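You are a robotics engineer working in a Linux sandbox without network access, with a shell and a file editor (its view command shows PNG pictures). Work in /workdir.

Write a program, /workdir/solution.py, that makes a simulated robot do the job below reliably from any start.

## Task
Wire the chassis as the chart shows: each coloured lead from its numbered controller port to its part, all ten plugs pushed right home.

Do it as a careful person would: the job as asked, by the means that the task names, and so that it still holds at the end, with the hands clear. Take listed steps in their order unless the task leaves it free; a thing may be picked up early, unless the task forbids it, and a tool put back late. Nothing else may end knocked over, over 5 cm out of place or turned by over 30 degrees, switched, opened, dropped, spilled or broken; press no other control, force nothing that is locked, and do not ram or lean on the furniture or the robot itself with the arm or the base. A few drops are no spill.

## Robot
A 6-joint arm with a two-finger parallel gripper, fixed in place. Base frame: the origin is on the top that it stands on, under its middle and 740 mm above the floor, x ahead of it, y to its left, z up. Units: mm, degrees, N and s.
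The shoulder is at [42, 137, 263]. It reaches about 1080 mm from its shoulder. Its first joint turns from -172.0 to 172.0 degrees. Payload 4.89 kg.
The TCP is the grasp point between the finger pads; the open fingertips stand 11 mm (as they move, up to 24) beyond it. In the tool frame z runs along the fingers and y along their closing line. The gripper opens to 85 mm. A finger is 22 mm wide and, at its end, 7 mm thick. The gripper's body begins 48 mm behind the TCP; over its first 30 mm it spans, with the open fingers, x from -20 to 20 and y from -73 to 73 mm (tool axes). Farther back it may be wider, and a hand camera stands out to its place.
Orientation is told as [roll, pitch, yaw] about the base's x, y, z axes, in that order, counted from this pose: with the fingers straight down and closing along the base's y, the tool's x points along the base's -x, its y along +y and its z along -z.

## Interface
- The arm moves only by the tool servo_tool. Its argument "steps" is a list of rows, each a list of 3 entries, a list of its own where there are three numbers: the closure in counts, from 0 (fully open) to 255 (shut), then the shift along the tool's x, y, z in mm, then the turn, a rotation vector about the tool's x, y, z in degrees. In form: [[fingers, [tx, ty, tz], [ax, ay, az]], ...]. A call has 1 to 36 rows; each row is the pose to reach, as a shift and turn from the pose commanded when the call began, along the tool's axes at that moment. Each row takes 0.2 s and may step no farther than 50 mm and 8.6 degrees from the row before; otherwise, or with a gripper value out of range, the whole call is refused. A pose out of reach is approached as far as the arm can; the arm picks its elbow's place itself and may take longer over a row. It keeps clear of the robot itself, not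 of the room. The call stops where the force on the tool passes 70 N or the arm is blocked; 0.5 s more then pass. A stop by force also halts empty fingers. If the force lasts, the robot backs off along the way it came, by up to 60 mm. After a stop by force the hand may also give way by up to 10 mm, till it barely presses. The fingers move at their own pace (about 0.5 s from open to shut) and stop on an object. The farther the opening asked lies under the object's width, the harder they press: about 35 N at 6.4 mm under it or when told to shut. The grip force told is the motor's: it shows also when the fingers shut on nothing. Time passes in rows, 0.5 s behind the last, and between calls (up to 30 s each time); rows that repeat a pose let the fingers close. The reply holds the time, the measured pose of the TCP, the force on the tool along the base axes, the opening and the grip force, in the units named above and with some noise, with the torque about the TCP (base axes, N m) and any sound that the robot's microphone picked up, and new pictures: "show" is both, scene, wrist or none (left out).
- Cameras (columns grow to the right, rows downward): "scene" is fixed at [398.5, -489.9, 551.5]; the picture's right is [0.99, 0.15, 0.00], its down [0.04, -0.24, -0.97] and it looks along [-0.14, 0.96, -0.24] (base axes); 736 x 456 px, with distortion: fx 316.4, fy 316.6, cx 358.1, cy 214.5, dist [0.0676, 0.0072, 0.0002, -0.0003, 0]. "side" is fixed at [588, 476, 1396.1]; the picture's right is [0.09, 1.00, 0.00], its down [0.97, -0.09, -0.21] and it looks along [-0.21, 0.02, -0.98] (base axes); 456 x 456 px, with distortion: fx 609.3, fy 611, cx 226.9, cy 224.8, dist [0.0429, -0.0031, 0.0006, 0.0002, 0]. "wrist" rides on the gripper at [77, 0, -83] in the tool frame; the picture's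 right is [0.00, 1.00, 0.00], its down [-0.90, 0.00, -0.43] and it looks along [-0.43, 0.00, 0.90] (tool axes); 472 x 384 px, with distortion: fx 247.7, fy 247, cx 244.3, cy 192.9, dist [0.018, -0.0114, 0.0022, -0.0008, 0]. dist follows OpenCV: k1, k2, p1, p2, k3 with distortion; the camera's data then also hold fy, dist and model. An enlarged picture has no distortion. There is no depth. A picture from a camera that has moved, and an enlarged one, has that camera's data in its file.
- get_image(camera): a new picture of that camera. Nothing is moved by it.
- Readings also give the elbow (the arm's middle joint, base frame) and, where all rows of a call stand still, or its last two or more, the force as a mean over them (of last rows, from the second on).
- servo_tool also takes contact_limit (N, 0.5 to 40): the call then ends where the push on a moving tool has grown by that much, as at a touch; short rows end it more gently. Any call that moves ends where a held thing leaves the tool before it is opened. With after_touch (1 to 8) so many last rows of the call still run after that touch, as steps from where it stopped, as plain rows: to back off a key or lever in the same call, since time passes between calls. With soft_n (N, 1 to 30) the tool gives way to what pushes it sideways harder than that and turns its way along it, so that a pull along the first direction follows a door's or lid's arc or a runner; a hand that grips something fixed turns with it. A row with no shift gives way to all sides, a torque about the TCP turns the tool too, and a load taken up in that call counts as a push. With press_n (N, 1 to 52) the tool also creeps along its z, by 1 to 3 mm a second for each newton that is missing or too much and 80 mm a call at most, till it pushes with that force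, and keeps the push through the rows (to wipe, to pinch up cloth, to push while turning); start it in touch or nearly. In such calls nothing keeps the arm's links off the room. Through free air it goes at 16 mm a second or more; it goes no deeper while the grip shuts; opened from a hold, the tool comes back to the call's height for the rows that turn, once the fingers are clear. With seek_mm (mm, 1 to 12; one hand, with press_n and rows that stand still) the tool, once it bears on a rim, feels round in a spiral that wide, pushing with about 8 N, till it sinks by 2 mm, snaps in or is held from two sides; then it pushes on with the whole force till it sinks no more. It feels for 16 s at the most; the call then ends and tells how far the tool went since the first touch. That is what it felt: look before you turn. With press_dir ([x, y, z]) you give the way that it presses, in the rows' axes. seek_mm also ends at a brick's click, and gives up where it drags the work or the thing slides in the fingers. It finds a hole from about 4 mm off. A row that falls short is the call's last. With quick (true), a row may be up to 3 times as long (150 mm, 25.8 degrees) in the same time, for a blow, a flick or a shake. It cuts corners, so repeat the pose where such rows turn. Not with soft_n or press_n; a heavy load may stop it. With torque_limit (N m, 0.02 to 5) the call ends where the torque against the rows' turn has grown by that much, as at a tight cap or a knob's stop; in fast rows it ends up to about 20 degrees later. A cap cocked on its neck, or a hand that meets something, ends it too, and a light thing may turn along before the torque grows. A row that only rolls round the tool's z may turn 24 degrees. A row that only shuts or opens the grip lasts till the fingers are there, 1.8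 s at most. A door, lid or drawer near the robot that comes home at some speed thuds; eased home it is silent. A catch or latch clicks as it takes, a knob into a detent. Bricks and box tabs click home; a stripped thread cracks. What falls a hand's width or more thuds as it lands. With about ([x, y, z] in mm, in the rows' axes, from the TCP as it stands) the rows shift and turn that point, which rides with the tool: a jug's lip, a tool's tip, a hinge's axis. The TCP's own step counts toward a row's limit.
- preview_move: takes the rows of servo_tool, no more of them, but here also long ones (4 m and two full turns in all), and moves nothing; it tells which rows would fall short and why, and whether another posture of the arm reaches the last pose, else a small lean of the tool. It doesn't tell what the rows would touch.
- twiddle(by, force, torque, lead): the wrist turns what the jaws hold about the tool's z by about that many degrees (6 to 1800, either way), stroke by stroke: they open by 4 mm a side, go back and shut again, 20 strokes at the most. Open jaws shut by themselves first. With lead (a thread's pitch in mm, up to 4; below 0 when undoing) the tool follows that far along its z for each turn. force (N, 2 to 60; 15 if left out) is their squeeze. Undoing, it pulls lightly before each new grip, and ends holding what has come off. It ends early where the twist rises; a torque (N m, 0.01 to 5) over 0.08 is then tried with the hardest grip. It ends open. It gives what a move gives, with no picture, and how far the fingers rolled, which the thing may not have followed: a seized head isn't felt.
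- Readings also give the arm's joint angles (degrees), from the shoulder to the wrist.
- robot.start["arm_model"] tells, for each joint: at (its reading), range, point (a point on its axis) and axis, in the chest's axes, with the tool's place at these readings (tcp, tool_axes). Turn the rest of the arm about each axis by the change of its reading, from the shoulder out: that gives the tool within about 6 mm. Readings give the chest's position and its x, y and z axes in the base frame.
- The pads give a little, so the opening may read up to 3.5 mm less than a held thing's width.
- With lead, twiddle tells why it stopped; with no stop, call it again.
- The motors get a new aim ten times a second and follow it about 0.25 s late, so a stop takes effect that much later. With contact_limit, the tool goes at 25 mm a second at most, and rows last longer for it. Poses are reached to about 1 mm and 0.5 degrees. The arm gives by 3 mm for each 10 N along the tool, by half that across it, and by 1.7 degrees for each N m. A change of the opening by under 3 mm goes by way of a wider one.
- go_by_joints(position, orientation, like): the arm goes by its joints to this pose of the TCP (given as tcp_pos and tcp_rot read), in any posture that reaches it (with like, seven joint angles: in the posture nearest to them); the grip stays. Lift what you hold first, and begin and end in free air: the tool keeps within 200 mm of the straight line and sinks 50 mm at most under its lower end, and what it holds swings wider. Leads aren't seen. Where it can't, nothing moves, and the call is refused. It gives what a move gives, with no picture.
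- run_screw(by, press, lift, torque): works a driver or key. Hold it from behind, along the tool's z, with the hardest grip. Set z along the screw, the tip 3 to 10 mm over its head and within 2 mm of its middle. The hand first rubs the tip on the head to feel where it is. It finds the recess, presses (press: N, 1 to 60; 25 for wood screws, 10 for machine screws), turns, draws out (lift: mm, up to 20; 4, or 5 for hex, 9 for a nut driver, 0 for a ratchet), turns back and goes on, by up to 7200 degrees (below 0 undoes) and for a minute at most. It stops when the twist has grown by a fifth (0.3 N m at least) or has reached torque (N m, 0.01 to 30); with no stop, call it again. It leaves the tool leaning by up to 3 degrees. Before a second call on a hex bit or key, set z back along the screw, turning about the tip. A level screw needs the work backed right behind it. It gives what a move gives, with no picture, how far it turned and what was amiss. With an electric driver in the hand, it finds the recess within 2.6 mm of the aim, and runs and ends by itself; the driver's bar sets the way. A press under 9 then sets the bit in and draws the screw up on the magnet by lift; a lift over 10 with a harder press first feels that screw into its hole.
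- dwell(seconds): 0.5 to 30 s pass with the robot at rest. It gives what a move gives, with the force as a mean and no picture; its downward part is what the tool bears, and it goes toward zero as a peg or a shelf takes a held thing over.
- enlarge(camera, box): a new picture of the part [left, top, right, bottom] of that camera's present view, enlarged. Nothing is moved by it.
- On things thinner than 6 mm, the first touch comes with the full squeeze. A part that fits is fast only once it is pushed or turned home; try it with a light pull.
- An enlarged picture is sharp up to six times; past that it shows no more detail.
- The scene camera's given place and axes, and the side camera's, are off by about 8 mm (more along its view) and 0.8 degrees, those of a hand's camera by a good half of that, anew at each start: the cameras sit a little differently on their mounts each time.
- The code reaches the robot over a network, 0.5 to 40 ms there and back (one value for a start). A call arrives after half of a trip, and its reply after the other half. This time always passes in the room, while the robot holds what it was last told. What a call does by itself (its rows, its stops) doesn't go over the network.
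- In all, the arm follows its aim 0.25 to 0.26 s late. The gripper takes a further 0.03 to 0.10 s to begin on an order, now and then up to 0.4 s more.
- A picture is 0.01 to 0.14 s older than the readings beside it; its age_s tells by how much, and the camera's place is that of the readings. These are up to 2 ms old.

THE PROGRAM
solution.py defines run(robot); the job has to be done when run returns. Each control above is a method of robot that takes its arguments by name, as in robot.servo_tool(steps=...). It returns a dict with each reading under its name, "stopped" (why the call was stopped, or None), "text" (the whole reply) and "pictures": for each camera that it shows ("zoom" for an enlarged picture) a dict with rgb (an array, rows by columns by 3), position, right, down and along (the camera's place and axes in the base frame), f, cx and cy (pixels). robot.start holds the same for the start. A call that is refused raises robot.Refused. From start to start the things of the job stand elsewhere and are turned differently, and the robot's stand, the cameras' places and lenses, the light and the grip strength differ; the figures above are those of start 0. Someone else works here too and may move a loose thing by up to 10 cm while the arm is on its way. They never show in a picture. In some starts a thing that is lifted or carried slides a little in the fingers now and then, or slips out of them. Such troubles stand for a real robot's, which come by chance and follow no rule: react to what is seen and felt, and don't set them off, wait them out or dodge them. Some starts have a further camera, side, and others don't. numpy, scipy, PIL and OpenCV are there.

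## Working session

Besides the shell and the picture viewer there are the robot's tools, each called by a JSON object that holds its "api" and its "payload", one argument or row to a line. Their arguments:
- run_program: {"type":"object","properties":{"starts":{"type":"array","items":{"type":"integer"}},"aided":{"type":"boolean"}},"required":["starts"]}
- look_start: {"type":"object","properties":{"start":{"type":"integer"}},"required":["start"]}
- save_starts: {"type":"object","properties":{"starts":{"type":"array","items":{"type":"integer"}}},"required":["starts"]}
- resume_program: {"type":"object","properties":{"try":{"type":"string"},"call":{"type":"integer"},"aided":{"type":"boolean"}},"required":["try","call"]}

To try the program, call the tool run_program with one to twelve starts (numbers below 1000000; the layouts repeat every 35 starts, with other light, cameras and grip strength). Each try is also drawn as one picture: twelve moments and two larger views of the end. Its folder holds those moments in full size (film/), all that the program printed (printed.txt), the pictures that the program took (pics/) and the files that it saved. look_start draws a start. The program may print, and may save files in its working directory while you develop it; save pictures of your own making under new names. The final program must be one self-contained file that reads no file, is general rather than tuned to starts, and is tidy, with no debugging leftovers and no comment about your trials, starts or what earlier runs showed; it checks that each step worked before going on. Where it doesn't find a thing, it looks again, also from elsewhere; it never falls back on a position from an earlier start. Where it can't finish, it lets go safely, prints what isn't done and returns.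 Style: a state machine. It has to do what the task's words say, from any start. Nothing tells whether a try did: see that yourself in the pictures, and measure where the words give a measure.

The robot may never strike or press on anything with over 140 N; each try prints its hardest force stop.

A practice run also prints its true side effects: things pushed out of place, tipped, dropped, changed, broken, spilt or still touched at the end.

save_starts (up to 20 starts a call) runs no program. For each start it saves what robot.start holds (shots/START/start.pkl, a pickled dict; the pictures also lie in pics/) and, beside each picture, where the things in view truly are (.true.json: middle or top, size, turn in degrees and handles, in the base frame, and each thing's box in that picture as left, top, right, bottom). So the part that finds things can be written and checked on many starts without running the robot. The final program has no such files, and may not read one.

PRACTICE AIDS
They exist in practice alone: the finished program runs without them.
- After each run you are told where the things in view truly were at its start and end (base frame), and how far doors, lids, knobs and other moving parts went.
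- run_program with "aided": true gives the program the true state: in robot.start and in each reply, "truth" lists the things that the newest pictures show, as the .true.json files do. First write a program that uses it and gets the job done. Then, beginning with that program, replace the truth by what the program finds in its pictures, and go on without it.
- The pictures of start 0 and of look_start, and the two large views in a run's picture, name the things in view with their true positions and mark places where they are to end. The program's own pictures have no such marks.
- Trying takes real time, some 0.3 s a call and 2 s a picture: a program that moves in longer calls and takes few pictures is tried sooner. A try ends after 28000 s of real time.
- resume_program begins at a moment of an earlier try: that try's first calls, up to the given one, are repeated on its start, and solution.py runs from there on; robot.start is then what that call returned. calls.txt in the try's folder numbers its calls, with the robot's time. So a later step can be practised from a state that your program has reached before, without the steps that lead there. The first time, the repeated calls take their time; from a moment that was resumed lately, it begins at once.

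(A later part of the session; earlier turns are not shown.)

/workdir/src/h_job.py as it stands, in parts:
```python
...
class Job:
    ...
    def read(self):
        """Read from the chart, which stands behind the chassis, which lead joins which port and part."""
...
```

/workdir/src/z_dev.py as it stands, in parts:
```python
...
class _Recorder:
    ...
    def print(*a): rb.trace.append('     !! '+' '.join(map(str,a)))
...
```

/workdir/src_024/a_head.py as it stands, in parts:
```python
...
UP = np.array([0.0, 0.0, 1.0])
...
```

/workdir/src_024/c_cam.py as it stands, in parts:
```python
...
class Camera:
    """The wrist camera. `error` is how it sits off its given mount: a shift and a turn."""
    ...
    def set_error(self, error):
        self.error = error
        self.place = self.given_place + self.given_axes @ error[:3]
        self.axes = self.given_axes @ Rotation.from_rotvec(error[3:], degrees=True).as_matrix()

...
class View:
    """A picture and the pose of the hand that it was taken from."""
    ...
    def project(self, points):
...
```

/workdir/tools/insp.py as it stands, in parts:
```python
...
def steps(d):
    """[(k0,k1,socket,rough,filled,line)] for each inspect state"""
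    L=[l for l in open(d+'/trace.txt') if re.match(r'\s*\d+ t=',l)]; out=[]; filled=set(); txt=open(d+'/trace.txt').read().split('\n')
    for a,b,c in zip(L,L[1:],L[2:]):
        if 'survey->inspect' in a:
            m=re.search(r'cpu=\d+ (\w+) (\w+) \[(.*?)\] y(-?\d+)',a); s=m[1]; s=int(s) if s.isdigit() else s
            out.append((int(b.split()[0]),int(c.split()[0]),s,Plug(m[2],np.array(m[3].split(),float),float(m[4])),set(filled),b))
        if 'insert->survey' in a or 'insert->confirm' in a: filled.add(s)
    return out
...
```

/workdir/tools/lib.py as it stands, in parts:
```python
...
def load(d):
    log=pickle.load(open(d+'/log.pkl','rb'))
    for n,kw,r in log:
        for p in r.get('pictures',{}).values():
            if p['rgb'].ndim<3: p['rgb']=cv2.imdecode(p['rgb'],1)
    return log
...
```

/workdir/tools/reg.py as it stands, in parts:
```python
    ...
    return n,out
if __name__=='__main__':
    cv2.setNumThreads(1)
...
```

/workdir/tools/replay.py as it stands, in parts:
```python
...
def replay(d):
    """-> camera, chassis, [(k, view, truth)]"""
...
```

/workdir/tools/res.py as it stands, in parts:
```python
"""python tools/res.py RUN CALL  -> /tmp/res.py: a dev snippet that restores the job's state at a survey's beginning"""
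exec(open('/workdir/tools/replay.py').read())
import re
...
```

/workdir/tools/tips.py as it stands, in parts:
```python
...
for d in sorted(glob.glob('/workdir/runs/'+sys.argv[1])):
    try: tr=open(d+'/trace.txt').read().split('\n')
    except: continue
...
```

View /workdir/view/m.png

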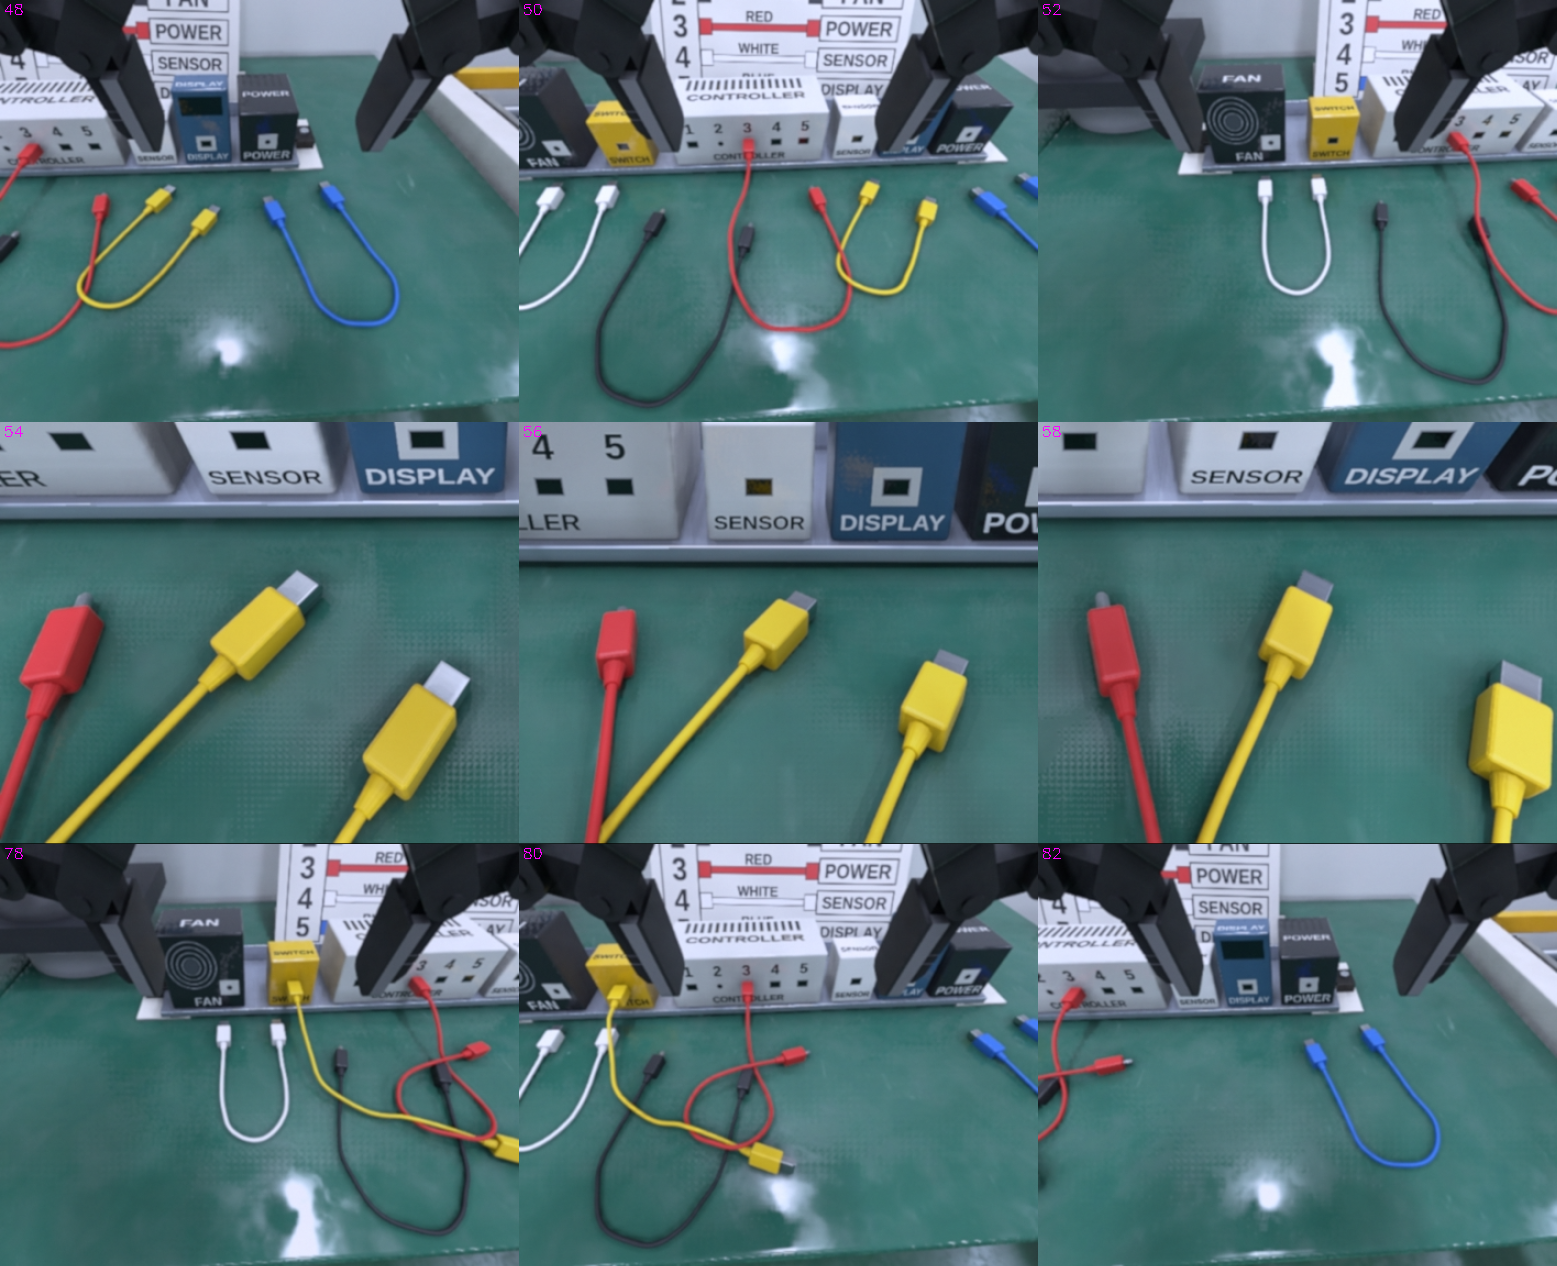

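```bash
cd /workdir && cat tools/lib.py | head -40; cat src/c_cam.py | sed -n 1,90p; sed -n 1,112p src/d_chassis.py | grep -n "class Chassis" -A28; grep -n "class Sight" -A75 src/e_plugs.py
```

```text
import pickle,cv2,numpy as np,sys,glob,os
np.set_printoptions(precision=2, suppress=True, linewidth=170)
def load(d):
    log=pickle.load(open(d+'/log.pkl','rb'))
    for n,kw,r in log:
        for p in r.get('pictures',{}).values():
            if p['rgb'].ndim<3: p['rgb']=cv2.imdecode(p['rgb'],1)
    return log
def pics(log): return [(k,list(r['pictures'].values())[-1]) for k,(n,kw,r) in enumerate(log) if n in('get_image','enlarge')]
def sheet(items,cols,out='view/m.png',scale=1,flip=True):
    ims=[]
    for tag,im in items:
        t=np.zeros((384,472,3),np.uint8)
        if im.ndim==2: im=np.dstack([im]*3)
        if im.shape[0]>384 or im.shape[1]>472:
            s=min(384/im.shape[0],472/im.shape[1]); im=cv2.resize(im,None,fx=s,fy=s,interpolation=cv2.INTER_AREA)[:384,:472]
        if flip: im=im[::-1,::-1]
        t[:im.shape[0],:im.shape[1]]=im
        if scale!=1: t=cv2.resize(t,None,fx=scale,fy=scale,interpolation=cv2.INTER_AREA)
        cv2.putText(t,str(tag),(3,14),0,.5,(255,0,255),1); ims.append(t)
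    while len(ims)%cols: ims.append(ims[0]*0)
    cv2.imwrite(out,np.vstack([np.hstack(ims[k:k+cols]) for k in range(0,len(ims),cols)])[...,::-1])
# ------------------------------------------------------------------ the camera

def axes_of(picture):
    return Rotation.from_matrix(np.array([picture["right"], picture["down"], picture["along"]]).T).as_matrix()


class Camera:
    """The wrist camera. `error` is how it sits off its given mount: a shift and a turn."""

    def __init__(self, robot, arm):
        self.robot, self.arm = robot, arm
        picture = robot.start["pictures"]["wrist"]
        self.given_axes = arm.pose.axes.T @ axes_of(picture)
        self.given_place = arm.pose.axes.T @ (picture["position"] - arm.pose.pos)
        self.lens = {key: value for key, value in picture.items() if key != "rgb"}
        self.height, self.width = picture["rgb"].shape[:2]
        self.set_error(np.zeros(6))

    def set_error(self, error):
        self.error = error
        self.place = self.given_place + self.given_axes @ error[:3]
        self.axes = self.given_axes @ Rotation.from_rotvec(error[3:], degrees=True).as_matrix()

    def look(self):
        return View(self, self.arm.pose, self.robot.get_image(camera="wrist")["pictures"]["wrist"])

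    def look_at(self, point, zoom):
        """An enlarged picture round a point."""
        size = np.array([self.width, self.height])
        half = size / zoom / 2
        middle = np.clip(View(self, self.arm.pose, self.lens).project(point), half, size - half)
        box = [int(round(side)) for side in (*(middle - half), *(middle + half))]
        return View(self, self.arm.pose, self.robot.enlarge(camera="wrist", box=box)["pictures"]["zoom"])

    def pose_to_see(self, point, place, yaw, below=18.0):
        """The pose that puts the camera at a place, with a point so many degrees below the
        picture's middle, where the fingers don't hide it."""
        sight, back = self.axes[:, 2], place - point
        tilt = np.degrees(np.arctan2(back @ heading(yaw), back[2]) - np.arctan2(-sight[0], sight[2])) + below
        pose = Pose(np.zeros(3), yaw, tilt)
        return pose.shifted(place - pose.place(self.place))


class View:
    """A picture and the pose of the hand that it was taken from."""

    def __init__(self, camera, pose, picture):
        self.camera, self.pose, self.rgb = camera, pose, picture.get("rgb")
        self.tool = pose.axes if self.rgb is None else axes_of(picture) @ camera.given_axes.T
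        self.focal = np.array([picture["f"], picture.get("fy", picture["f"])])
        self.middle = np.array([picture["cx"], picture["cy"]]) - 0.5
        self.dist = np.array(picture.get("dist", np.zeros(5)), float)

    @property
    def place(self):
        return self.pose.pos + self.tool @ self.camera.place

    @property
    def axes(self):
        return self.tool @ self.camera.axes

    def depth(self, points):
        return (points - self.place) @ self.axes[:, 2]

    def sees(self, points):
        """Which points lie within the lens' field, or a little beyond it."""
        local = (points - self.place) @ self.axes
        return np.abs(local[..., :2]).max(axis=-1) < 1.5 * local[..., 2]

    def project(self, points):
        local = (points - self.place) @ self.axes
        flat = np.clip(local[..., :2] / np.maximum(local[..., 2:], 1.0), -1.6, 1.6)
        x, y = flat[..., 0], flat[..., 1]
        k1, k2, p1, p2, k3 = self.dist
        r2 = x * x + y * y
        gain = 1 + r2 * (k1 + r2 * (k2 + r2 * k3))
        bent = np.stack([x * gain + 2 * p1 * x * y + p2 * (r2 + 2 * x * x),
                         y * gain + 2 * p2 * x * y + p1 * (r2 + 2 * y * y)], axis=-1)
        return bent * self.focal + self.middle

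    def rays(self, pixels):
        flat = (np.asarray(pixels, float).reshape(-1, 1, 2) - self.middle) / self.focal
        flat = cv2.undistortPoints(flat, np.eye(3), self.dist).reshape(-1, 2)
        return np.c_[flat, np.ones(len(flat))] @ self.axes.T

    def on_plane(self, pixels, point, normal=UP):
        rays = self.rays(pixels)
        return self.place + rays * ((point - self.place) @ normal / (rays @ normal))[:, None]


4:class Chassis:
5-    """`origin` is the mouth of port 3; the sockets face toward `yaw`."""
6-    origin: np.ndarray
7-    yaw: float
8-
9-    @property
10-    def out(self):
11-        return heading(self.yaw)
12-
13-    @property
14-    def along(self):
15-        return heading(self.yaw + 90)
16-
17-    @property
18-    def bench(self):
19-        return self.origin[2] - SOCKET_HEIGHT
20-
21-    def point(self, out, along, up):
22-        return self.origin + out * self.out + along * self.along + (up - SOCKET_HEIGHT) * UP
23-
24-    def local(self, points):
25-        """How far the points lie before the front, along it, and above the bench."""
26-        return (points - self.origin) @ np.array([self.out, self.along, UP]).T + SOCKET_HEIGHT * UP
27-
28-    def socket(self, name):
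29-        return self.origin + SOCKETS[name][0] * self.along
30-
31-    def bulk(self):
32-        return [np.array([self.point(*corner) for corner in corners(box)]) for box in CHASSIS_BULK]
100:class Sight:
101-    """A view sorted into the leads' colours. The fingers, the chassis and the plugs that are `wired`
102-    count neither for nor against a loose plug."""
103-
104-    def __init__(self, view, opening, chassis, wired=()):
105-        self.view = view
106-        self.shares = colour_shares(view.rgb)
107-        self.others = np.clip(sum(self.shares[colour] for colour in LEADS), 0, 1)
108-        self.known = ~self.cover([view.pose.place(corners(box)) for box in finger_boxes(opening)] + chassis.bulk())
109-        for plug in wired:
110-            foreign = (self.others - self.shares[plug.colour] > 0.5).astype(np.uint8)
111-            on_top = cv2.morphologyEx(foreign, cv2.MORPH_OPEN, disc(6 * self.scale(plug.centre))) > 0
112-            self.known &= on_top | ~self.cover([np.vstack(plug.pieces()[1:3])])
113-
114-    def cover(self, bodies):
115-        """The pixels of these convex bodies, which are given by their corners."""
116-        covered = np.zeros(self.view.rgb.shape[:2], np.uint8)
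117-        for body in bodies:
118-            points = (body + np.linspace(0, 1, 21)[:, None, None, None] * (body[:, None] - body)).reshape(-1, 3)
119-            points = points[self.view.sees(points)]
120-            if len(points):
121-                paint(covered, self.view.project(points), 1)
122-        return cv2.dilate(covered, np.ones((5, 5))) > 0
123-
124-    def scale(self, point):
125-        """Pixels to the millimetre at a point."""
126-        return self.view.focal[0] / np.maximum(self.view.depth(point), 60.0)
127-
128-    def outline(self, plug, margin=0):
129-        """The picture's window round a plug, and in it 1 for its tip and 2 for its coloured pieces."""
130-        pieces = plug.pieces()
131-        pixels = self.view.project(np.vstack(pieces))
132-        low = np.maximum(np.floor(pixels.min(axis=0)).astype(int) - margin, 0)
133-        high = np.minimum(np.ceil(pixels.max(axis=0)).astype(int) + margin + 1, self.known.shape[::-1])
134-        if np.any(high <= low):
135-            return np.s_[:1, :1], np.zeros((1, 1), np.uint8)
136-        marks = np.zeros((high - low)[::-1], np.uint8)
137-        for index, part in enumerate(np.split(pixels - low, np.cumsum([len(piece) for piece in pieces[:-1]]))):
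138-            paint(marks, part, min(index + 1, 2))
139-        return np.s_[low[1]:high[1], low[0]:high[0]], marks
140-
141-    def support(self, plug):
142-        """The area in square millimetres that speaks for this plug, less what speaks against it."""
143-        window, marks = self.outline(plug)
144-        known = self.known[window]
145-        body, tip = known & (marks == 2), known & (marks == 1)
146-        own, others = self.shares[plug.colour][window][body], self.others[window][body]
147-        total = np.sum(1.4 * own + 0.6 * others - 1) + 0.5 * np.sum(2 * self.shares["metal"][window][tip] - 1)
148-        return total / self.scale(plug.centre) ** 2
149-
150-    def likeness(self, plug, least=250.0):
151-        """Near 1 where the plug's outline is filled with its colour and its surroundings are not;
152-        None if less than `least` square millimetres of it are in view."""
153-        margin = int(np.ceil(5 * self.scale(plug.centre)))
154-        window, marks = self.outline(plug, margin)
155-        known, own = self.known[window], self.shares[plug.colour][window]
156-        apart = cv2.distanceTransform((marks == 0).astype(np.uint8), cv2.DIST_L2, 3)
157-        inside, around = known & (marks == 2), known & (apart > 0.3 * margin) & (apart <= margin)
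158-        if inside.sum() < least * self.scale(plug.centre) ** 2 or not around.any():
159-            return None
160-        return own[inside].mean() - own[around].mean()
161-
162-    def thick_spots(self, colour, height):
163-        """Where something of this colour is as thick as a plug, as points at this height."""
164-        solid = ((self.shares[colour] > 0.5) & self.known).astype(np.uint8)
165-        depth = cv2.GaussianBlur(cv2.distanceTransform(solid, cv2.DIST_L2, 5), (0, 0), self.view.focal[0] / 150)
166-        rows, columns = np.nonzero((depth > 1.5) & (depth >= ndimage.maximum_filter(depth, 5)))
167-        spots = []
168-        for index in np.argsort(-depth[rows, columns])[:80]:
169-            pixel = (columns[index], rows[index])
170-            if self.view.rays(pixel)[0, 2] > -0.3:
171-                continue
172-            point = self.view.on_plane(pixel, height * UP)[0]
173-            thickness = 2 * depth[pixel[::-1]] / self.scale(point)
174-            if 7 < thickness < 30 and all(np.linalg.norm(point - other) > 14 for other in spots):
175-                spots.append(point)
```

```bash
cd /workdir && cat > tools/layouts.py <<'E'
"""top views of the first survey of each layout -> /tmp/lay.pkl"""
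exec(open('/workdir/tools/replay.py').read())
import re,multiprocessing as mp
runs={}
for d in sorted(glob.glob('runs/02[4-7]_start*')):
    runs.setdefault(int(d.split('start')[1])%35,[]).append(d)
def one(d):
    cam,ch,V,log=replay(d)
    L=[l for l in open(d+'/trace.txt') if 'survey->' in l]; k0=int(L[0].split()[0])
    vs=[v for k,v,t in V if k>=k0][:3]
    return d,ch,[(v.pose,v.rgb,v.focal,v.middle,v.dist,v.tool) for v in vs],cam.error,(cam.given_axes,cam.given_place)
if __name__=='__main__':
    print(sorted(runs), os.cpu_count())
    with mp.Pool(4) as p: R=p.map(one,[d for k in sorted(runs) for d in runs[k]])
    pickle.dump(R,open('/tmp/lay.pkl','wb'))
E
time python tools/layouts.py
```

```text
[0, 1, 2, 3, 4, 5, 6, 7, 8, 9, 10, 11, 12, 13, 14, 15, 16, 17, 18, 19, 20, 21, 22, 23, 24, 25, 26, 27, 28, 29, 30, 31, 32, 33, 34] 2
real	0m58.629s
user	1m48.403s
sys	0m3.695s
```

```bash
cd /workdir && cat > tools/laylib.py <<'E'
exec(open('/workdir/tools/replay.py').read())
def layouts():
    for d,ch,vs,err,(ga,gp) in pickle.load(open('/tmp/lay.pkl','rb')):
        cam=Camera.__new__(Camera); cam.given_axes,cam.given_place=ga,gp; cam.set_error(err); VS=[]
        for pose,rgb,f,m,dist,tool in vs:
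            v=View.__new__(View); v.camera,v.pose,v.rgb,v.focal,v.middle,v.dist,v.tool=cam,pose,rgb,f,m,dist,tool; VS.append(v)
        yield d,int(d.split('start')[1])%35,ch,VS
def top(ch,VS,res=1.0):
    o,a=np.meshgrid(np.arange(15,290,res),np.arange(-430,470,res),indexing='ij')
    P=ch.origin+o[...,None]*ch.out+a[...,None]*ch.along+(3-48)*UP
    best=np.full(o.shape,1e9); im=np.zeros(o.shape+(3,),np.uint8)
    for v in VS:
        px=v.project(P).astype(np.float32); s=cv2.remap(v.rgb,px[...,0],px[...,1],cv2.INTER_CUBIC)
        d=np.abs((P-v.place)@ch.along); m=d<best; best[m]=d[m]; im[m]=s[m]
    return im
E
cat > /tmp/z.py <<'E'
exec(open('/workdir/tools/laylib.py').read())
import re
ims={}
for d,n,ch,VS in layouts():
    if n in ims: continue
    im=top(ch,VS,1.6)[:,25:-25].copy()
    L=open(d+'/trace.txt').read().split('\n'); hs=[]; tprev=0
    for l in L:
        m=re.match(r'\s*\d+ t=(\d+) (\w+)->',l)
        if not m: continue
        if m[2]=='inspect': cur=re.search(r'cpu=\d+ (\w+) (\w+)',l)
        if m[2]=='carry' and int(m[1])-tprev>27: hs.append(cur[2][:3]+'>'+cur[1][:3])
        tprev=int(m[1])
    cv2.putText(im,f'{n} '+' '.join(hs),(3,165),0,.5,(255,0,255),1); ims[n]=im
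I=[ims[k] for k in sorted(ims)]+[ims[0]*0]
cv2.imwrite('view/m.png',np.vstack([np.hstack(I[k:k+3]) for k in range(0,18,3)])[...,::-1])
cv2.imwrite('view/m2.png',np.vstack([np.hstack(I[k:k+3]) for k in range(18,36,3)])[...,::-1])
E
python /tmp/z.py
```

```text
(no output)
```

View /workdir/view/m.png

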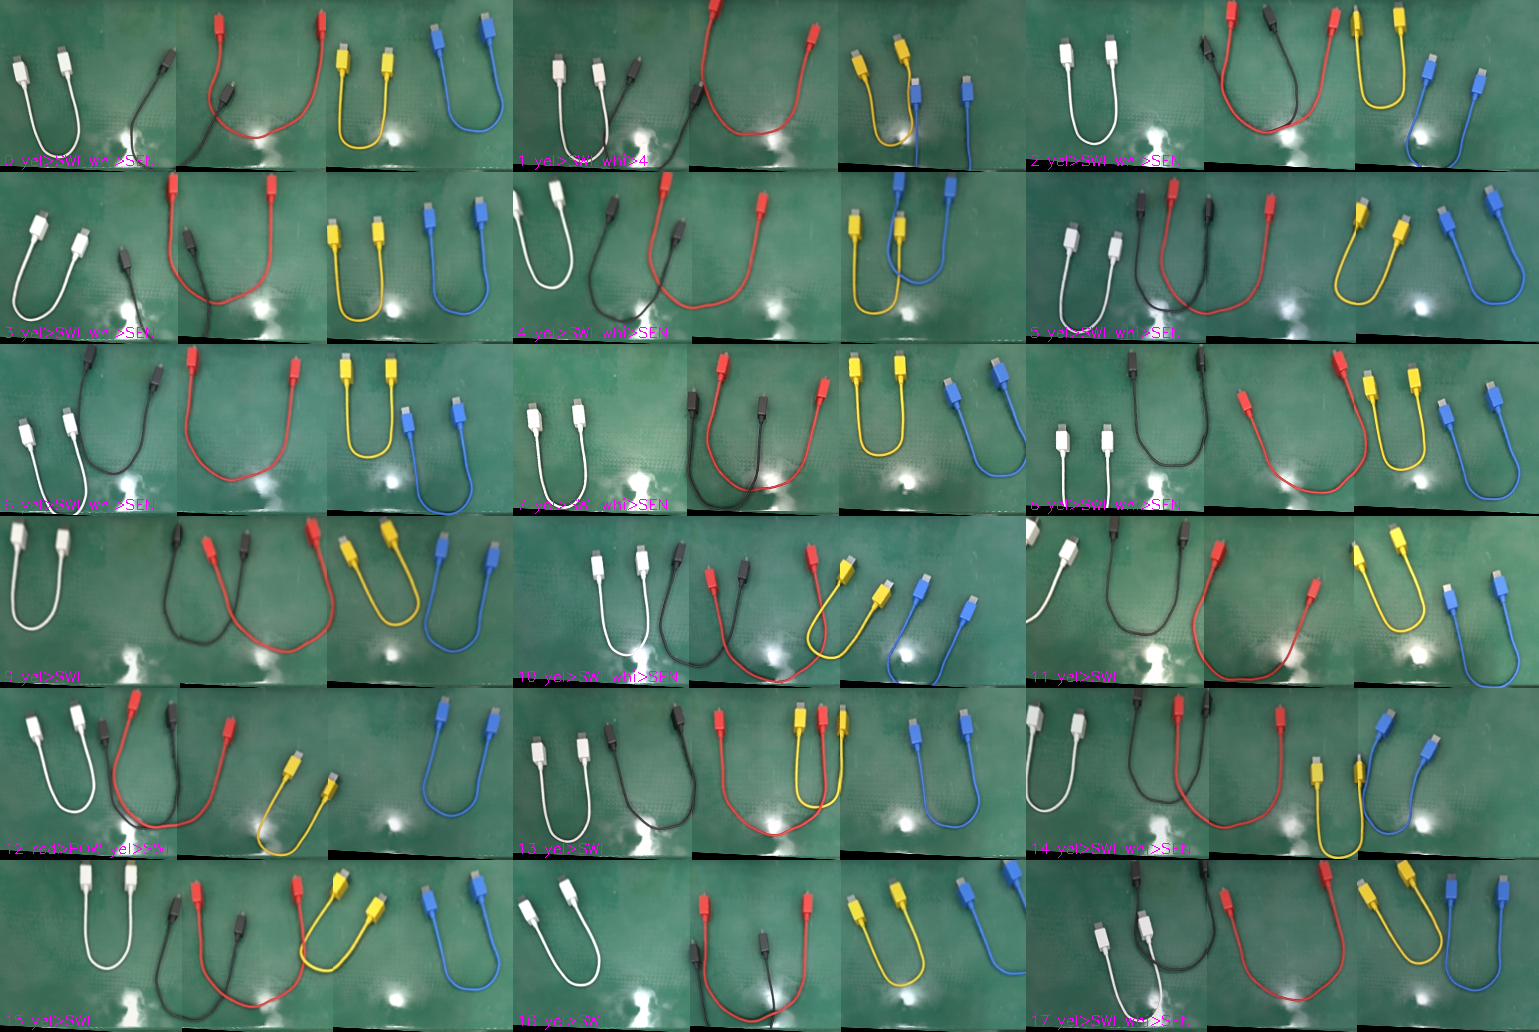

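View /workdir/view/m2.png

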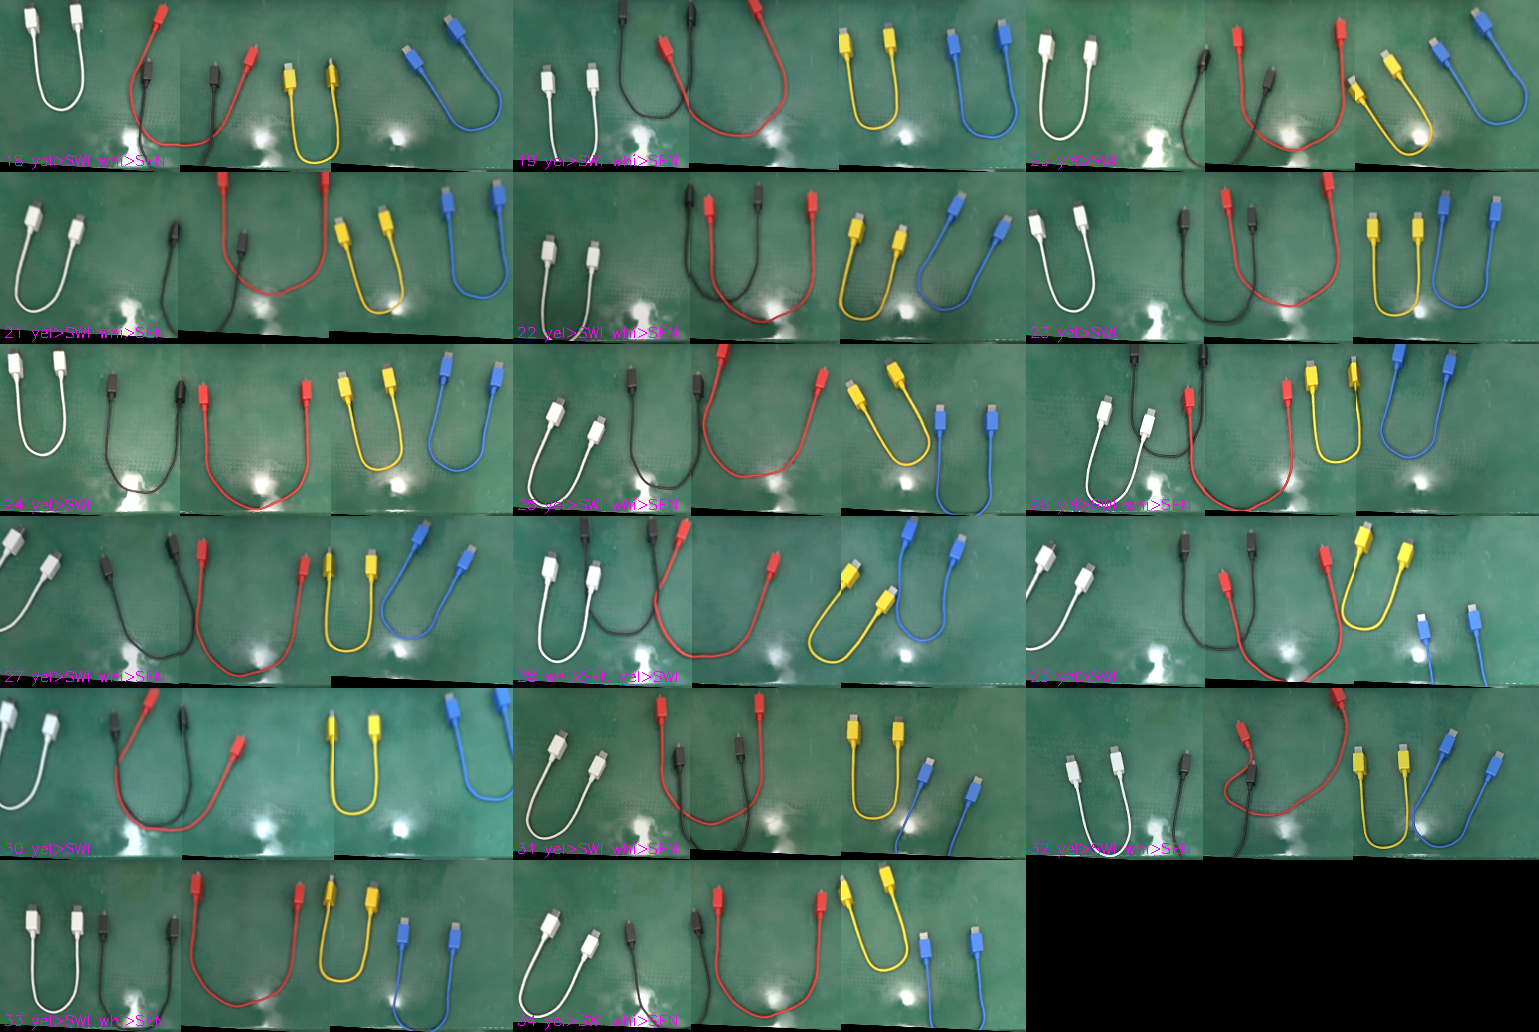

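```bash
cd /workdir && cat tools/tips.py; python tools/tips.py '02[4-9]*' | cut -c1-170 | tail -70
```

```text
exec(open('/workdir/tools/insp.py').read().split("if __name__")[0])
import pickle,glob,sys
for d in sorted(glob.glob('/workdir/runs/'+sys.argv[1])):
    try: tr=open(d+'/trace.txt').read().split('\n')
    except: continue
    if not any('tip_over->' in l for l in tr): continue
    L=pickle.load(open(d+'/log.pkl','rb'))
    for i,l in enumerate(tr):
        if 'tip_over->survey' in l:
            k=int(l.split()[0]); k2=int(tr[i+1].split()[0]); ins=[m for m in tr[:i] if 'inspect->' in m][-1].split('cpu=')[1].split()[1:3]
            def tp(j):
                r=L[j][2]; T=[t for t in r.get('truth',[]) if t['name']==ins[1]+' plug']
                return min(T,key=lambda t:np.linalg.norm(np.array(t['centre'])-L[k][2]['tcp_pos']))['centre'] if T else None
            r=L[k+1][2]; R=Rotation.from_euler('xyz',r['tcp_rot'],degrees=True).as_matrix(); up=R[:,2]
            nxt=[m for m in tr[i:] if 'take->' in m][:1]
            print(d[14:],k,ins,'w',L[k][2]['grip_width'],'before',tp(k-3),'low',tp(k+1),'after',tp(k2-1),'hand leans',up.round(2),'next w',nxt[0].split('w=')[1][:4] if nxt else None)
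024_start73 128 ['1', 'yellow'] w 14.6 before [422.0, 529.0, 12.0] low [420.0, 528.0, 19.0] after [402.0, 515.0, 11.0] hand leans [ 0.62 -0.38  0.69] next w 17.3
024_start79 165 ['1', 'yellow'] w 14.0 before [413.0, 534.0, 15.0] low [411.0, 532.0, 17.0] after [383.0, 524.0, 9.0] hand leans [ 0.66 -0.32  0.68] next w 17.1
024_start80 191 ['4', 'white'] w 13.9 before [420.0, 441.0, 11.0] low [422.0, 441.0, 18.0] after [391.0, 451.0, 9.0] hand leans [0.61 0.4  0.69] next w 17.3
025_start124 158 ['1', 'yellow'] w 22.1 before [418.0, 531.0, 13.0] low [417.0, 529.0, 23.0] after [389.0, 510.0, 8.0] hand leans [ 0.65 -0.33  0.68] next w 16.8
026_start136 161 ['1', 'yellow'] w 21.1 before [419.0, 536.0, 16.0] low [420.0, 535.0, 21.0] after [376.0, 511.0, 8.0] hand leans [ 0.65 -0.33  0.68] next w 17.1
027_start36773 162 ['1', 'yellow'] w 22.1 before [422.0, 535.0, 15.0] low [422.0, 536.0, 22.0] after [384.0, 512.0, 8.0] hand leans [ 0.65 -0.34  0.68] next w 17.0
027_start414698 342 ['SENSOR', 'white'] w 13.8 before [380.0, 432.0, 9.0] low [380.0, 432.0, 17.0] after [371.0, 433.0, 9.0] hand leans [0.53 0.5  0.69] next w 13.9
027_start414698 368 ['SENSOR', 'white'] w 13.9 before [371.0, 433.0, 9.0] low [383.0, 433.0, 15.0] after [363.0, 439.0, 9.0] hand leans [-0.45  0.01  0.9 ] next w 2.6
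027_start414698 418 ['SENSOR', 'white'] w 14.0 before [363.0, 439.0, 9.0] low [375.0, 440.0, 16.0] after [356.0, 444.0, 9.0] hand leans [0.58 0.44 0.69] next w 13.7
027_start414698 463 ['SENSOR', 'white'] w 14.2 before [380.0, 429.0, 9.0] low [380.0, 430.0, 15.0] after [359.0, 432.0, 9.0] hand leans [-0.5   0.26  0.82] next w 2.7
027_start414698 514 ['SENSOR', 'white'] w 13.8 before [359.0, 433.0, 9.0] low [371.0, 434.0, 19.0] after [343.0, 447.0, 9.0] hand leans [0.53 0.55 0.64] next w 14.1
027_start414698 566 ['SENSOR', 'white'] w 13.9 before [377.0, 438.0, 9.0] low [377.0, 438.0, 16.0] after [358.0, 437.0, 9.0] hand leans [-0.47  0.1   0.88] next w 2.8
027_start414698 615 ['SENSOR', 'white'] w 14.1 before [357.0, 437.0, 9.0] low [369.0, 438.0, 16.0] after [354.0, 442.0, 9.0] hand leans [0.6  0.41 0.69] next w 13.9
027_start414698 639 ['SENSOR', 'white'] w 13.9 before [354.0, 442.0, 9.0] low [364.0, 446.0, 15.0] after [356.0, 444.0, 9.0] hand leans [0.66 0.28 0.7 ] next w 17.1
027_start795350 100 ['1', 'yellow'] w 14.8 before [422.0, 524.0, 11.0] low [421.0, 514.0, 15.0] after [407.0, 507.0, 9.0] hand leans [ 0.62 -0.38  0.68] next w 17.0
027_start795350 221 ['4', 'white'] w 14.0 before [421.0, 441.0, 12.0] low [421.0, 441.0, 20.0] after [390.0, 448.0, 9.0] hand leans [0.63 0.37 0.69] next w 16.5
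029_start414698 325 ['SENSOR', 'white'] w 14.0 before [384.0, 432.0, 9.0] low [382.0, 431.0, 15.0] after [366.0, 437.0, 9.0] hand leans [0.53 0.5  0.69] next w 13.8
029_start414698 350 ['SENSOR', 'white'] w 13.8 before [366.0, 437.0, 9.0] low [436.0, 384.0, 14.0] after [431.0, 393.0, 7.0] hand leans [-0.37 -0.23  0.9 ] next w 3.3
029_start717900 99 ['1', 'yellow'] w 21.4 before [427.0, 508.0, 11.0] low [419.0, 517.0, 19.0] after [422.0, 516.0, 11.0] hand leans [ 0.59 -0.39  0.7 ] next w 17.1
029_start717900 395 ['SENSOR', 'white'] w 14.3 before [332.0, 365.0, 11.0] low [333.0, 370.0, 18.0] after [335.0, 374.0, 10.0] hand leans [0.73 0.01 0.69] next w 28.1
029_start717900 687 ['SWITCH', 'yellow'] w 22.1 before [327.0, 331.0, 16.0] low [298.0, 354.0, 23.0] after [297.0, 363.0, 14.0] hand leans [0.21 0.7  0.68] next w 22.0
029_start717900 734 ['SWITCH', 'yellow'] w 22.0 before [297.0, 363.0, 14.0] low [288.0, 368.0, 18.0] after [293.0, 369.0, 12.0] hand leans [ 0.18 -0.59  0.79] next w 20.2
029_start717900 858 ['SWITCH', 'yellow'] w 21.5 before [311.0, 350.0, 13.0] low [282.0, 372.0, 16.0] after [294.0, 369.0, 11.0] hand leans [ 0.16 -0.41  0.9 ] next w 16.6
029_start717900 1196 ['4', 'white'] w 14.1 before [384.0, 436.0, 14.0] low [400.0, 454.0, 16.0] after [398.0, 452.0, 9.0] hand leans [-0.19 -0.45  0.87] next w 14.0
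029_start717900 1221 ['4', 'white'] w 14.0 before [398.0, 452.0, 9.0] low [437.0, 492.0, 18.0] after [450.0, 501.0, 10.0] hand leans [0.33 0.63 0.71] next w 2.6
029_start717900 1273 ['SWITCH', 'yellow'] w 14.0 before [309.0, 371.0, 13.0] low [288.0, 381.0, 19.0] after [285.0, 382.0, 11.0] hand leans [0.07 0.73 0.68] next w 2.8
029_start717900 1326 ['SWITCH', 'yellow'] w 13.9 before [302.0, 379.0, 11.0] low [277.0, 386.0, 14.0] after [281.0, 375.0, 11.0] hand leans [ 0.2 -0.4  0.9] next w 14.4
029_start717900 1355 ['4', 'white'] w 14.4 before [228.0, 640.0, 48.0] low [437.0, 791.0, 16.0] after [394.0, 747.0, 9.0] hand leans [ 0.23 -0.69  0.68] next w 14.1
029_start717900 1381 ['SWITCH', 'yellow'] w 14.1 before [281.0, 375.0, 11.0] low [277.0, 386.0, 18.0] after [280.0, 383.0, 11.0] hand leans [0.1 0.7 0.7] next w 14.5
029_start717900 1407 ['SWITCH', 'yellow'] w 14.5 before [280.0, 383.0, 11.0] low [277.0, 394.0, 11.0] after [280.0, 373.0, 11.0] hand leans [ 0.27 -0.4   0.88] next w 14.
029_start717900 1466 ['4', 'white'] w 14.0 before [394.0, 747.0, 9.0] low [436.0, 790.0, 15.0] after [419.0, 774.0, 9.0] hand leans [-0.55  0.27  0.79] next w 3.3
029_start717900 1553 ['4', 'white'] w 14.1 before [419.0, 774.0, 9.0] low [435.0, 791.0, 18.0] after [398.0, 781.0, 9.0] hand leans [ 0.08 -0.76  0.64] next w 2.4
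029_start717900 1804 ['4', 'white'] w 13.8 before [228.0, 641.0, 49.0] low [437.0, 792.0, 19.0] after [401.0, 755.0, 9.0] hand leans [ 0.23 -0.69  0.69] next w 14.0
029_start717900 1829 ['4', 'white'] w 14.0 before [401.0, 755.0, 9.0] low [435.0, 790.0, 17.0] after [411.0, 752.0, 9.0] hand leans [ 0.33 -0.63  0.7 ] next w 14.0
029_start717900 1856 ['4', 'white'] w 14.0 before [411.0, 752.0, 9.0] low [435.0, 790.0, 15.0] after [411.0, 778.0, 10.0] hand leans [-0.55  0.27  0.79] next w 14.7
029_start717900 1881 ['SWITCH', 'yellow'] w 14.0 before [265.0, 441.0, 24.0] low [282.0, 424.0, 18.0] after [290.0, 442.0, 19.0] hand leans [0.13 0.76 0.64] next w 20.0
029_start717900 1930 ['SWITCH', 'yellow'] w 14.3 before [289.0, 441.0, 19.0] low [296.0, 431.0, 16.0] after [300.0, 450.0, 19.0] hand leans [0.06 0.73 0.68] next w 21.9
029_start717900 1960 ['SWITCH', 'yellow'] w 21.9 before [300.0, 450.0, 19.0] low [308.0, 443.0, 21.0] after [288.0, 443.0, 21.0] hand leans [0.   0.73 0.68] next w 16.9
029_start717900 2232 ['SWITCH', 'yellow'] w 14.2 before [339.0, 412.0, 9.0] low [351.0, 392.0, 15.0] after [347.0, 405.0, 9.0] hand leans [-0.25  0.53  0.81] next w 14.1
029_start717900 2266 ['SWITCH', 'yellow'] w 14.1 before [346.0, 404.0, 9.0] low [355.0, 395.0, 19.0] after [351.0, 398.0, 9.0] hand leans [ 0.7  -0.21  0.68] next w 3.3
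029_start717900 2356 ['4', 'white'] w 13.7 before [427.0, 709.0, 14.0] low [437.0, 794.0, 21.0] after [418.0, 782.0, 13.0] hand leans [-0.55  0.27  0.79] next w 2.8
029_start717900 2411 ['1', 'yellow'] w 14.0 before [279.0, 499.0, 57.0] low [274.0, 512.0, 19.0] after [269.0, 524.0, 31.0] hand leans [0.51 0.5  0.7 ] next w 14.0
029_start717900 2436 ['4', 'white'] w 14.0 before [412.0, 778.0, 13.0] low [436.0, 791.0, 19.0] after [418.0, 763.0, 13.0] hand leans [-0.73  0.22  0.64] next w 17.2
```

```bash
cd /workdir && cat > tools/gaps.py <<'E'
import glob,re,sys,numpy as np
D=[]
for d in sorted(glob.glob('/workdir/runs/'+sys.argv[1])):
    try: tr=open(d+'/trace.txt').read().split('\n')
    except: continue
    seat={}; pend=[]
    for l in tr:
        m=re.match(r'\s+g(\w+)=(\S+)',l)
        if m: pend.append((m[1],None if m[2]=='None' else float(m[2])))
        elif 'confirm->' in l:
            for n,g in pend: seat[n]=g
            pend=[]
        elif 'check->' in l:
            s=[(n,seat.get(n),g) for n,g in pend if g is not None and seat.get(n) is not None]
            D+=[g-a for n,a,g in s]
            big=[(n,a,g) for n,a,g in s if g-a>0.55]
            if big: print(d[14:],l.split()[1],big)
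            pend=[]
D=np.array(D); print(len(D),np.percentile(D,[0,1,5,50,95,99,100]).round(2))
E
python tools/gaps.py '02[4-9]*'; grep -n "def measure_gap" -A32 src/e_plugs.py
```

```text
024_start72 t=690 [('FAN', -0.8, -0.2)]
024_start73 t=737 [('SWITCH', 0.2, 0.8), ('3', 0.6, 1.2)]
024_start81 t=704 [('SENSOR', -1.0, -0.4)]
024_start85 t=1105 [('2', 0.0, 0.6), ('3', 0.4, 1.0)]
024_start90 t=673 [('3', -0.2, 0.4), ('4', -0.2, 0.4)]
025_start106 t=738 [('1', -0.2, 0.4)]
025_start128 t=648 [('2', 0.0, 0.6), ('4', 0.4, 1.0)]
026_start129 t=704 [('FAN', -1.0, -0.2)]
026_start130 t=684 [('3', 0.2, 1.0)]
026_start133 t=798 [('2', -0.6, 0.0)]
026_start134 t=689 [('3', -0.2, 0.6)]
026_start137 t=692 [('3', 1.0, 1.6)]
026_start138 t=700 [('2', -0.6, 0.4)]
026_start141 t=684 [('3', 0.4, 1.0)]
027_start296451 t=724 [('3', 0.2, 0.8)]
027_start36773 t=725 [('4', 0.0, 0.6)]
027_start414698 t=1233 [('4', 0.6, 1.6)]
027_start611400 t=726 [('3', -0.2, 0.4)]
027_start717900 t=1441 [('SWITCH', 0.0, 0.8), ('1', 0.6, 1.4), ('2', -0.8, -0.2), ('3', 0.4, 1.0)]
027_start717900 t=1509 [('2', -0.8, -0.2), ('3', 0.4, 1.2)]
027_start717900 t=1574 [('SWITCH', 0.0, 0.8), ('2', -0.8, -0.2), ('DISPLAY', 0.6, 1.2)]
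027_start751284 t=684 [('FAN', 0.0, 0.6), ('3', 0.4, 1.0)]
027_start852042 t=710 [('FAN', -1.2, -0.6)]
027_start854227 t=717 [('POWER', 0.2, 0.8)]
027_start915488 t=722 [('3', 0.0, 0.8)]
027_start915488 t=772 [('2', -0.8, -0.2)]
029_start155 t=756 [('1', -0.2, 0.6), ('3', 0.2, 0.8)]
029_start414698 t=868 [('3', -0.4, 0.4), ('4', 0.0, 1.2)]
029_start414698 t=932 [('3', -0.4, 0.4), ('DISPLAY', -0.8, -0.2)]
029_start717900 t=1881 [('3', 0.0, 0.6), ('POWER', 0.2, 1.8)]
029_start717900 t=3254 [('FAN', -0.6, 3.0), ('3', 0.0, 1.0), ('POWER', 0.2, 1.6)]
029_start717900 t=3945 [('2', -0.6, 0.8), ('3', 0.0, 2.0)]
029_start717900 t=4930 [('FAN', -0.8, 0.0), ('2', -0.6, 1.8), ('3', 0.2, 1.4), ('POWER', 0.0, 0.6)]
029_start717900 t=5049 [('3', 0.2, 1.6)]
029_start717900 t=5169 [('FAN', -0.8, 0.0)]
029_start717900 t=5284 [('POWER', 0.0, 0.6)]
672 [-0.8  -0.6  -0.4   0.    0.6   1.26  3.6 ]
267:def measure_gap(sight, chassis, socket, colour):
268-    """How far a plug in this socket stands off home; None if the sight shows none there."""
269-    gaps, skews = np.arange(-3.0, 14.0, 0.2), (-7, -3.5, 0, 3.5, 7)
270-    plugs = [[seated(chassis, socket, colour, gap, skew) for gap in gaps] for skew in skews]
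271-    support = ndimage.gaussian_filter1d([[sight.support(plug) for plug in row] for row in plugs], 2.5)
272-    row, column = np.unravel_index(support.argmax(), support.shape)
273-    return gaps[column] if (sight.likeness(plugs[row][column], 120.0) or 0.0) > 0.5 else None
274-
275-
```

```bash
cd /workdir && cp -r src src_029 && sed -n 1,99p src/e_plugs.py | grep -v '^$' | head -100; sed -n 176,200p src/e_plugs.py; cat tools/ed.py
```

```text
# ------------------------------------------------------------------ seeing plugs
def ring(x, radius):
    return [(x, radius * np.cos(angle), radius * np.sin(angle)) for angle in np.arange(8) * np.pi / 4]
@lru_cache(maxsize=None)
def plug_shape(kind):
    """The corners of a plug's convex pieces: tip, body, strain relief and the cable's beginning."""
    half = np.array([PLUG_LENGTH, PLUG_WIDTH[kind], PLUG_HEIGHT]) / 2
    body = np.vstack([corners(zip(-half + bevel, half - bevel)) for bevel in 1.1 * (1 - np.eye(3))])
    front, end, back = -half[0], -half[0] - TIP_LENGTH[kind], half[0] + RELIEF_LENGTH
    if kind == "flat":
        tip = corners([(end, front), (-6, 6), (-3.5, 3.5)])
    else:
        tip = np.array(ring(front, 2.75) + ring(end + 0.5, 2.5))
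    return (tip, body, np.array(ring(half[0], 4.25) + ring(back, 2.8)),
            np.array(ring(back, CABLE_RADIUS) + ring(back + 8, CABLE_RADIUS)))
@dataclass(frozen=True)
class Plug:
    """`centre` is the middle of its body. Its cable leaves toward `yaw`; `pitch` raises its tip."""
    colour: str
    centre: np.ndarray
    yaw: float
    pitch: float = 0.0
    roll: float = 0.0
    @property
    def kind(self):
        return LEADS[self.colour][0]
    @property
    def axes(self):
        return Rotation.from_euler("ZYX", [self.yaw, self.pitch, self.roll], degrees=True).as_matrix()
    @property
    def widths(self):
        """What fingers may measure across it: a side, or the diagonal where it leans on an edge."""
        sides = PLUG_WIDTH[self.kind], PLUG_HEIGHT
        return sides + (np.hypot(*sides),) * bool(abs(wrap(4 * self.roll)) > 100)
    def pieces(self):
        axes = self.axes
        return [self.centre + piece @ axes.T for piece in plug_shape(self.kind)]
    def changed(self, by):
        """Shifted along its own heading, across it and up, then turned in yaw, pitch and roll."""
        shift = by[0] * heading(self.yaw) + by[1] * heading(self.yaw + 90) + by[2] * UP
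        return Plug(self.colour, self.centre + shift, self.yaw + by[3], self.pitch + by[4], self.roll + by[5])
def seated(chassis, socket, colour, gap=0.0, skew=0.0):
    """A plug in this socket that stands so far off home, and is pulled so many degrees aside."""
    yaw = chassis.yaw + skew
    return Plug(colour, chassis.socket(socket) + (PLUG_LENGTH / 2 + gap) * heading(yaw), yaw)
def colour_shares(rgb):
    """For each lead's colour and for bare metal: how far each pixel has it, from 0 to 1."""
    red, green, blue = np.moveaxis(cv2.GaussianBlur(rgb.astype(np.float32), (0, 0), 0.6), 2, 0)
    def excess(a, b):
        return (a - b) / (a + b + 12)
    bench = (excess(green, red) > 0.12) & (green > blue)
    level = np.percentile(green[bench], 60) if bench.mean() > 0.03 else 110.0
    bleached = ramp(np.minimum(red, green), 230, 252)
    shares = {"red": ramp(excess(red, green), 0.16, 0.30),
              "yellow": (ramp(excess(np.minimum(red, green), blue) / (1 - 0.65 * bleached), 0.18, 0.36)
                         * ramp(excess(red, green), -0.09, -0.03)),
              "blue": ramp(excess(blue, green), 0.05, 0.14) * ramp(excess(blue, red), 0.15, 0.25)}
    shares["red"] *= 1 - shares["yellow"]
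    plain = np.clip(1 - 2 * sum(shares.values()), 0, 1)
    grey = plain * ramp(excess(green, red), 0.17, 0.09)
    shares["black"] = np.maximum(grey * ramp(green / level, 0.95, 0.75), plain * ramp(green / level, 0.4, 0.25))
    shares["white"] = plain * ramp(np.minimum(red, blue) / level, 1.0, 1.35)
    shares["metal"] = np.maximum(grey * ramp(green / level, 0.7, 0.9), shares["white"])
    return shares
def disc(width):
    return cv2.getStructuringElement(cv2.MORPH_ELLIPSE, (int(width) | 1,) * 2)
def paint(image, pixels, value):
    """Fill the convex outline of these pixels."""
    outline = cv2.convexHull(np.round(pixels * 16).astype(np.int32))
    cv2.fillConvexPoly(image, outline, value, cv2.LINE_8, 4)
def sample(image, pixels, outside):
    """An image's values at these pixels."""
    columns, rows = np.moveaxis(np.round(pixels).astype(int), -1, 0)
    inside = (rows >= 0) & (rows < image.shape[0]) & (columns >= 0) & (columns < image.shape[1])
    return np.where(inside, image[rows * inside, columns * inside], outside)
        return spots


def fit_plug(sights, plug, steps, doubt=lambda plug: 0.0):
    """Improve a plug's pose in the directions that have a step. Returns its score and the plug."""
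    steps = np.array(steps, float)
    free = np.eye(6)[steps > 0] * steps

    def cost(values):
        trial = plug.changed(values @ free)
        return doubt(trial) - np.mean([sight.support(trial) for sight in sights])

    simplex = np.vstack([np.zeros(len(free)), np.eye(len(free))])
    best = minimize(cost, simplex[0], method="Nelder-Mead",
                    options={"initial_simplex": simplex, "xatol": 0.08, "fatol": 1.5, "maxfev": 60 * len(free)})
    return -best.fun, plug.changed(best.x @ free)


def lying_plug(sights, colour, spot):
    """The level plug that best fits a thick spot, with its score."""
    trials = sorted((Plug(colour, spot, yaw) for yaw in range(-180, 180, 15)),
                    key=lambda plug: -sum(sight.support(plug) for sight in sights))
    starts = (trials[0], replace(trials[0], yaw=wrap(trials[0].yaw + 180)))
    return max((fit_plug(sights, plug, (4, 2, 0, 8, 0, 0)) for plug in starts), key=lambda fit: fit[0])

def sub(path, old, new, count=1):
    s=open(path).read(); assert s.count(old)>=1,(path,old); assert count!=1 or s.count(old)==1,(path,old,s.count(old)); open(path,'w').write(s.replace(old,new))
A,B,C,D,P,F,G,K,J=['/workdir/src/'+n for n in('a_head.py','b_arm.py','c_cam.py','d_chassis.py','e_plugs.py','f_cables.py','f_grasp.py','g_chart.py','h_job.py')]
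```

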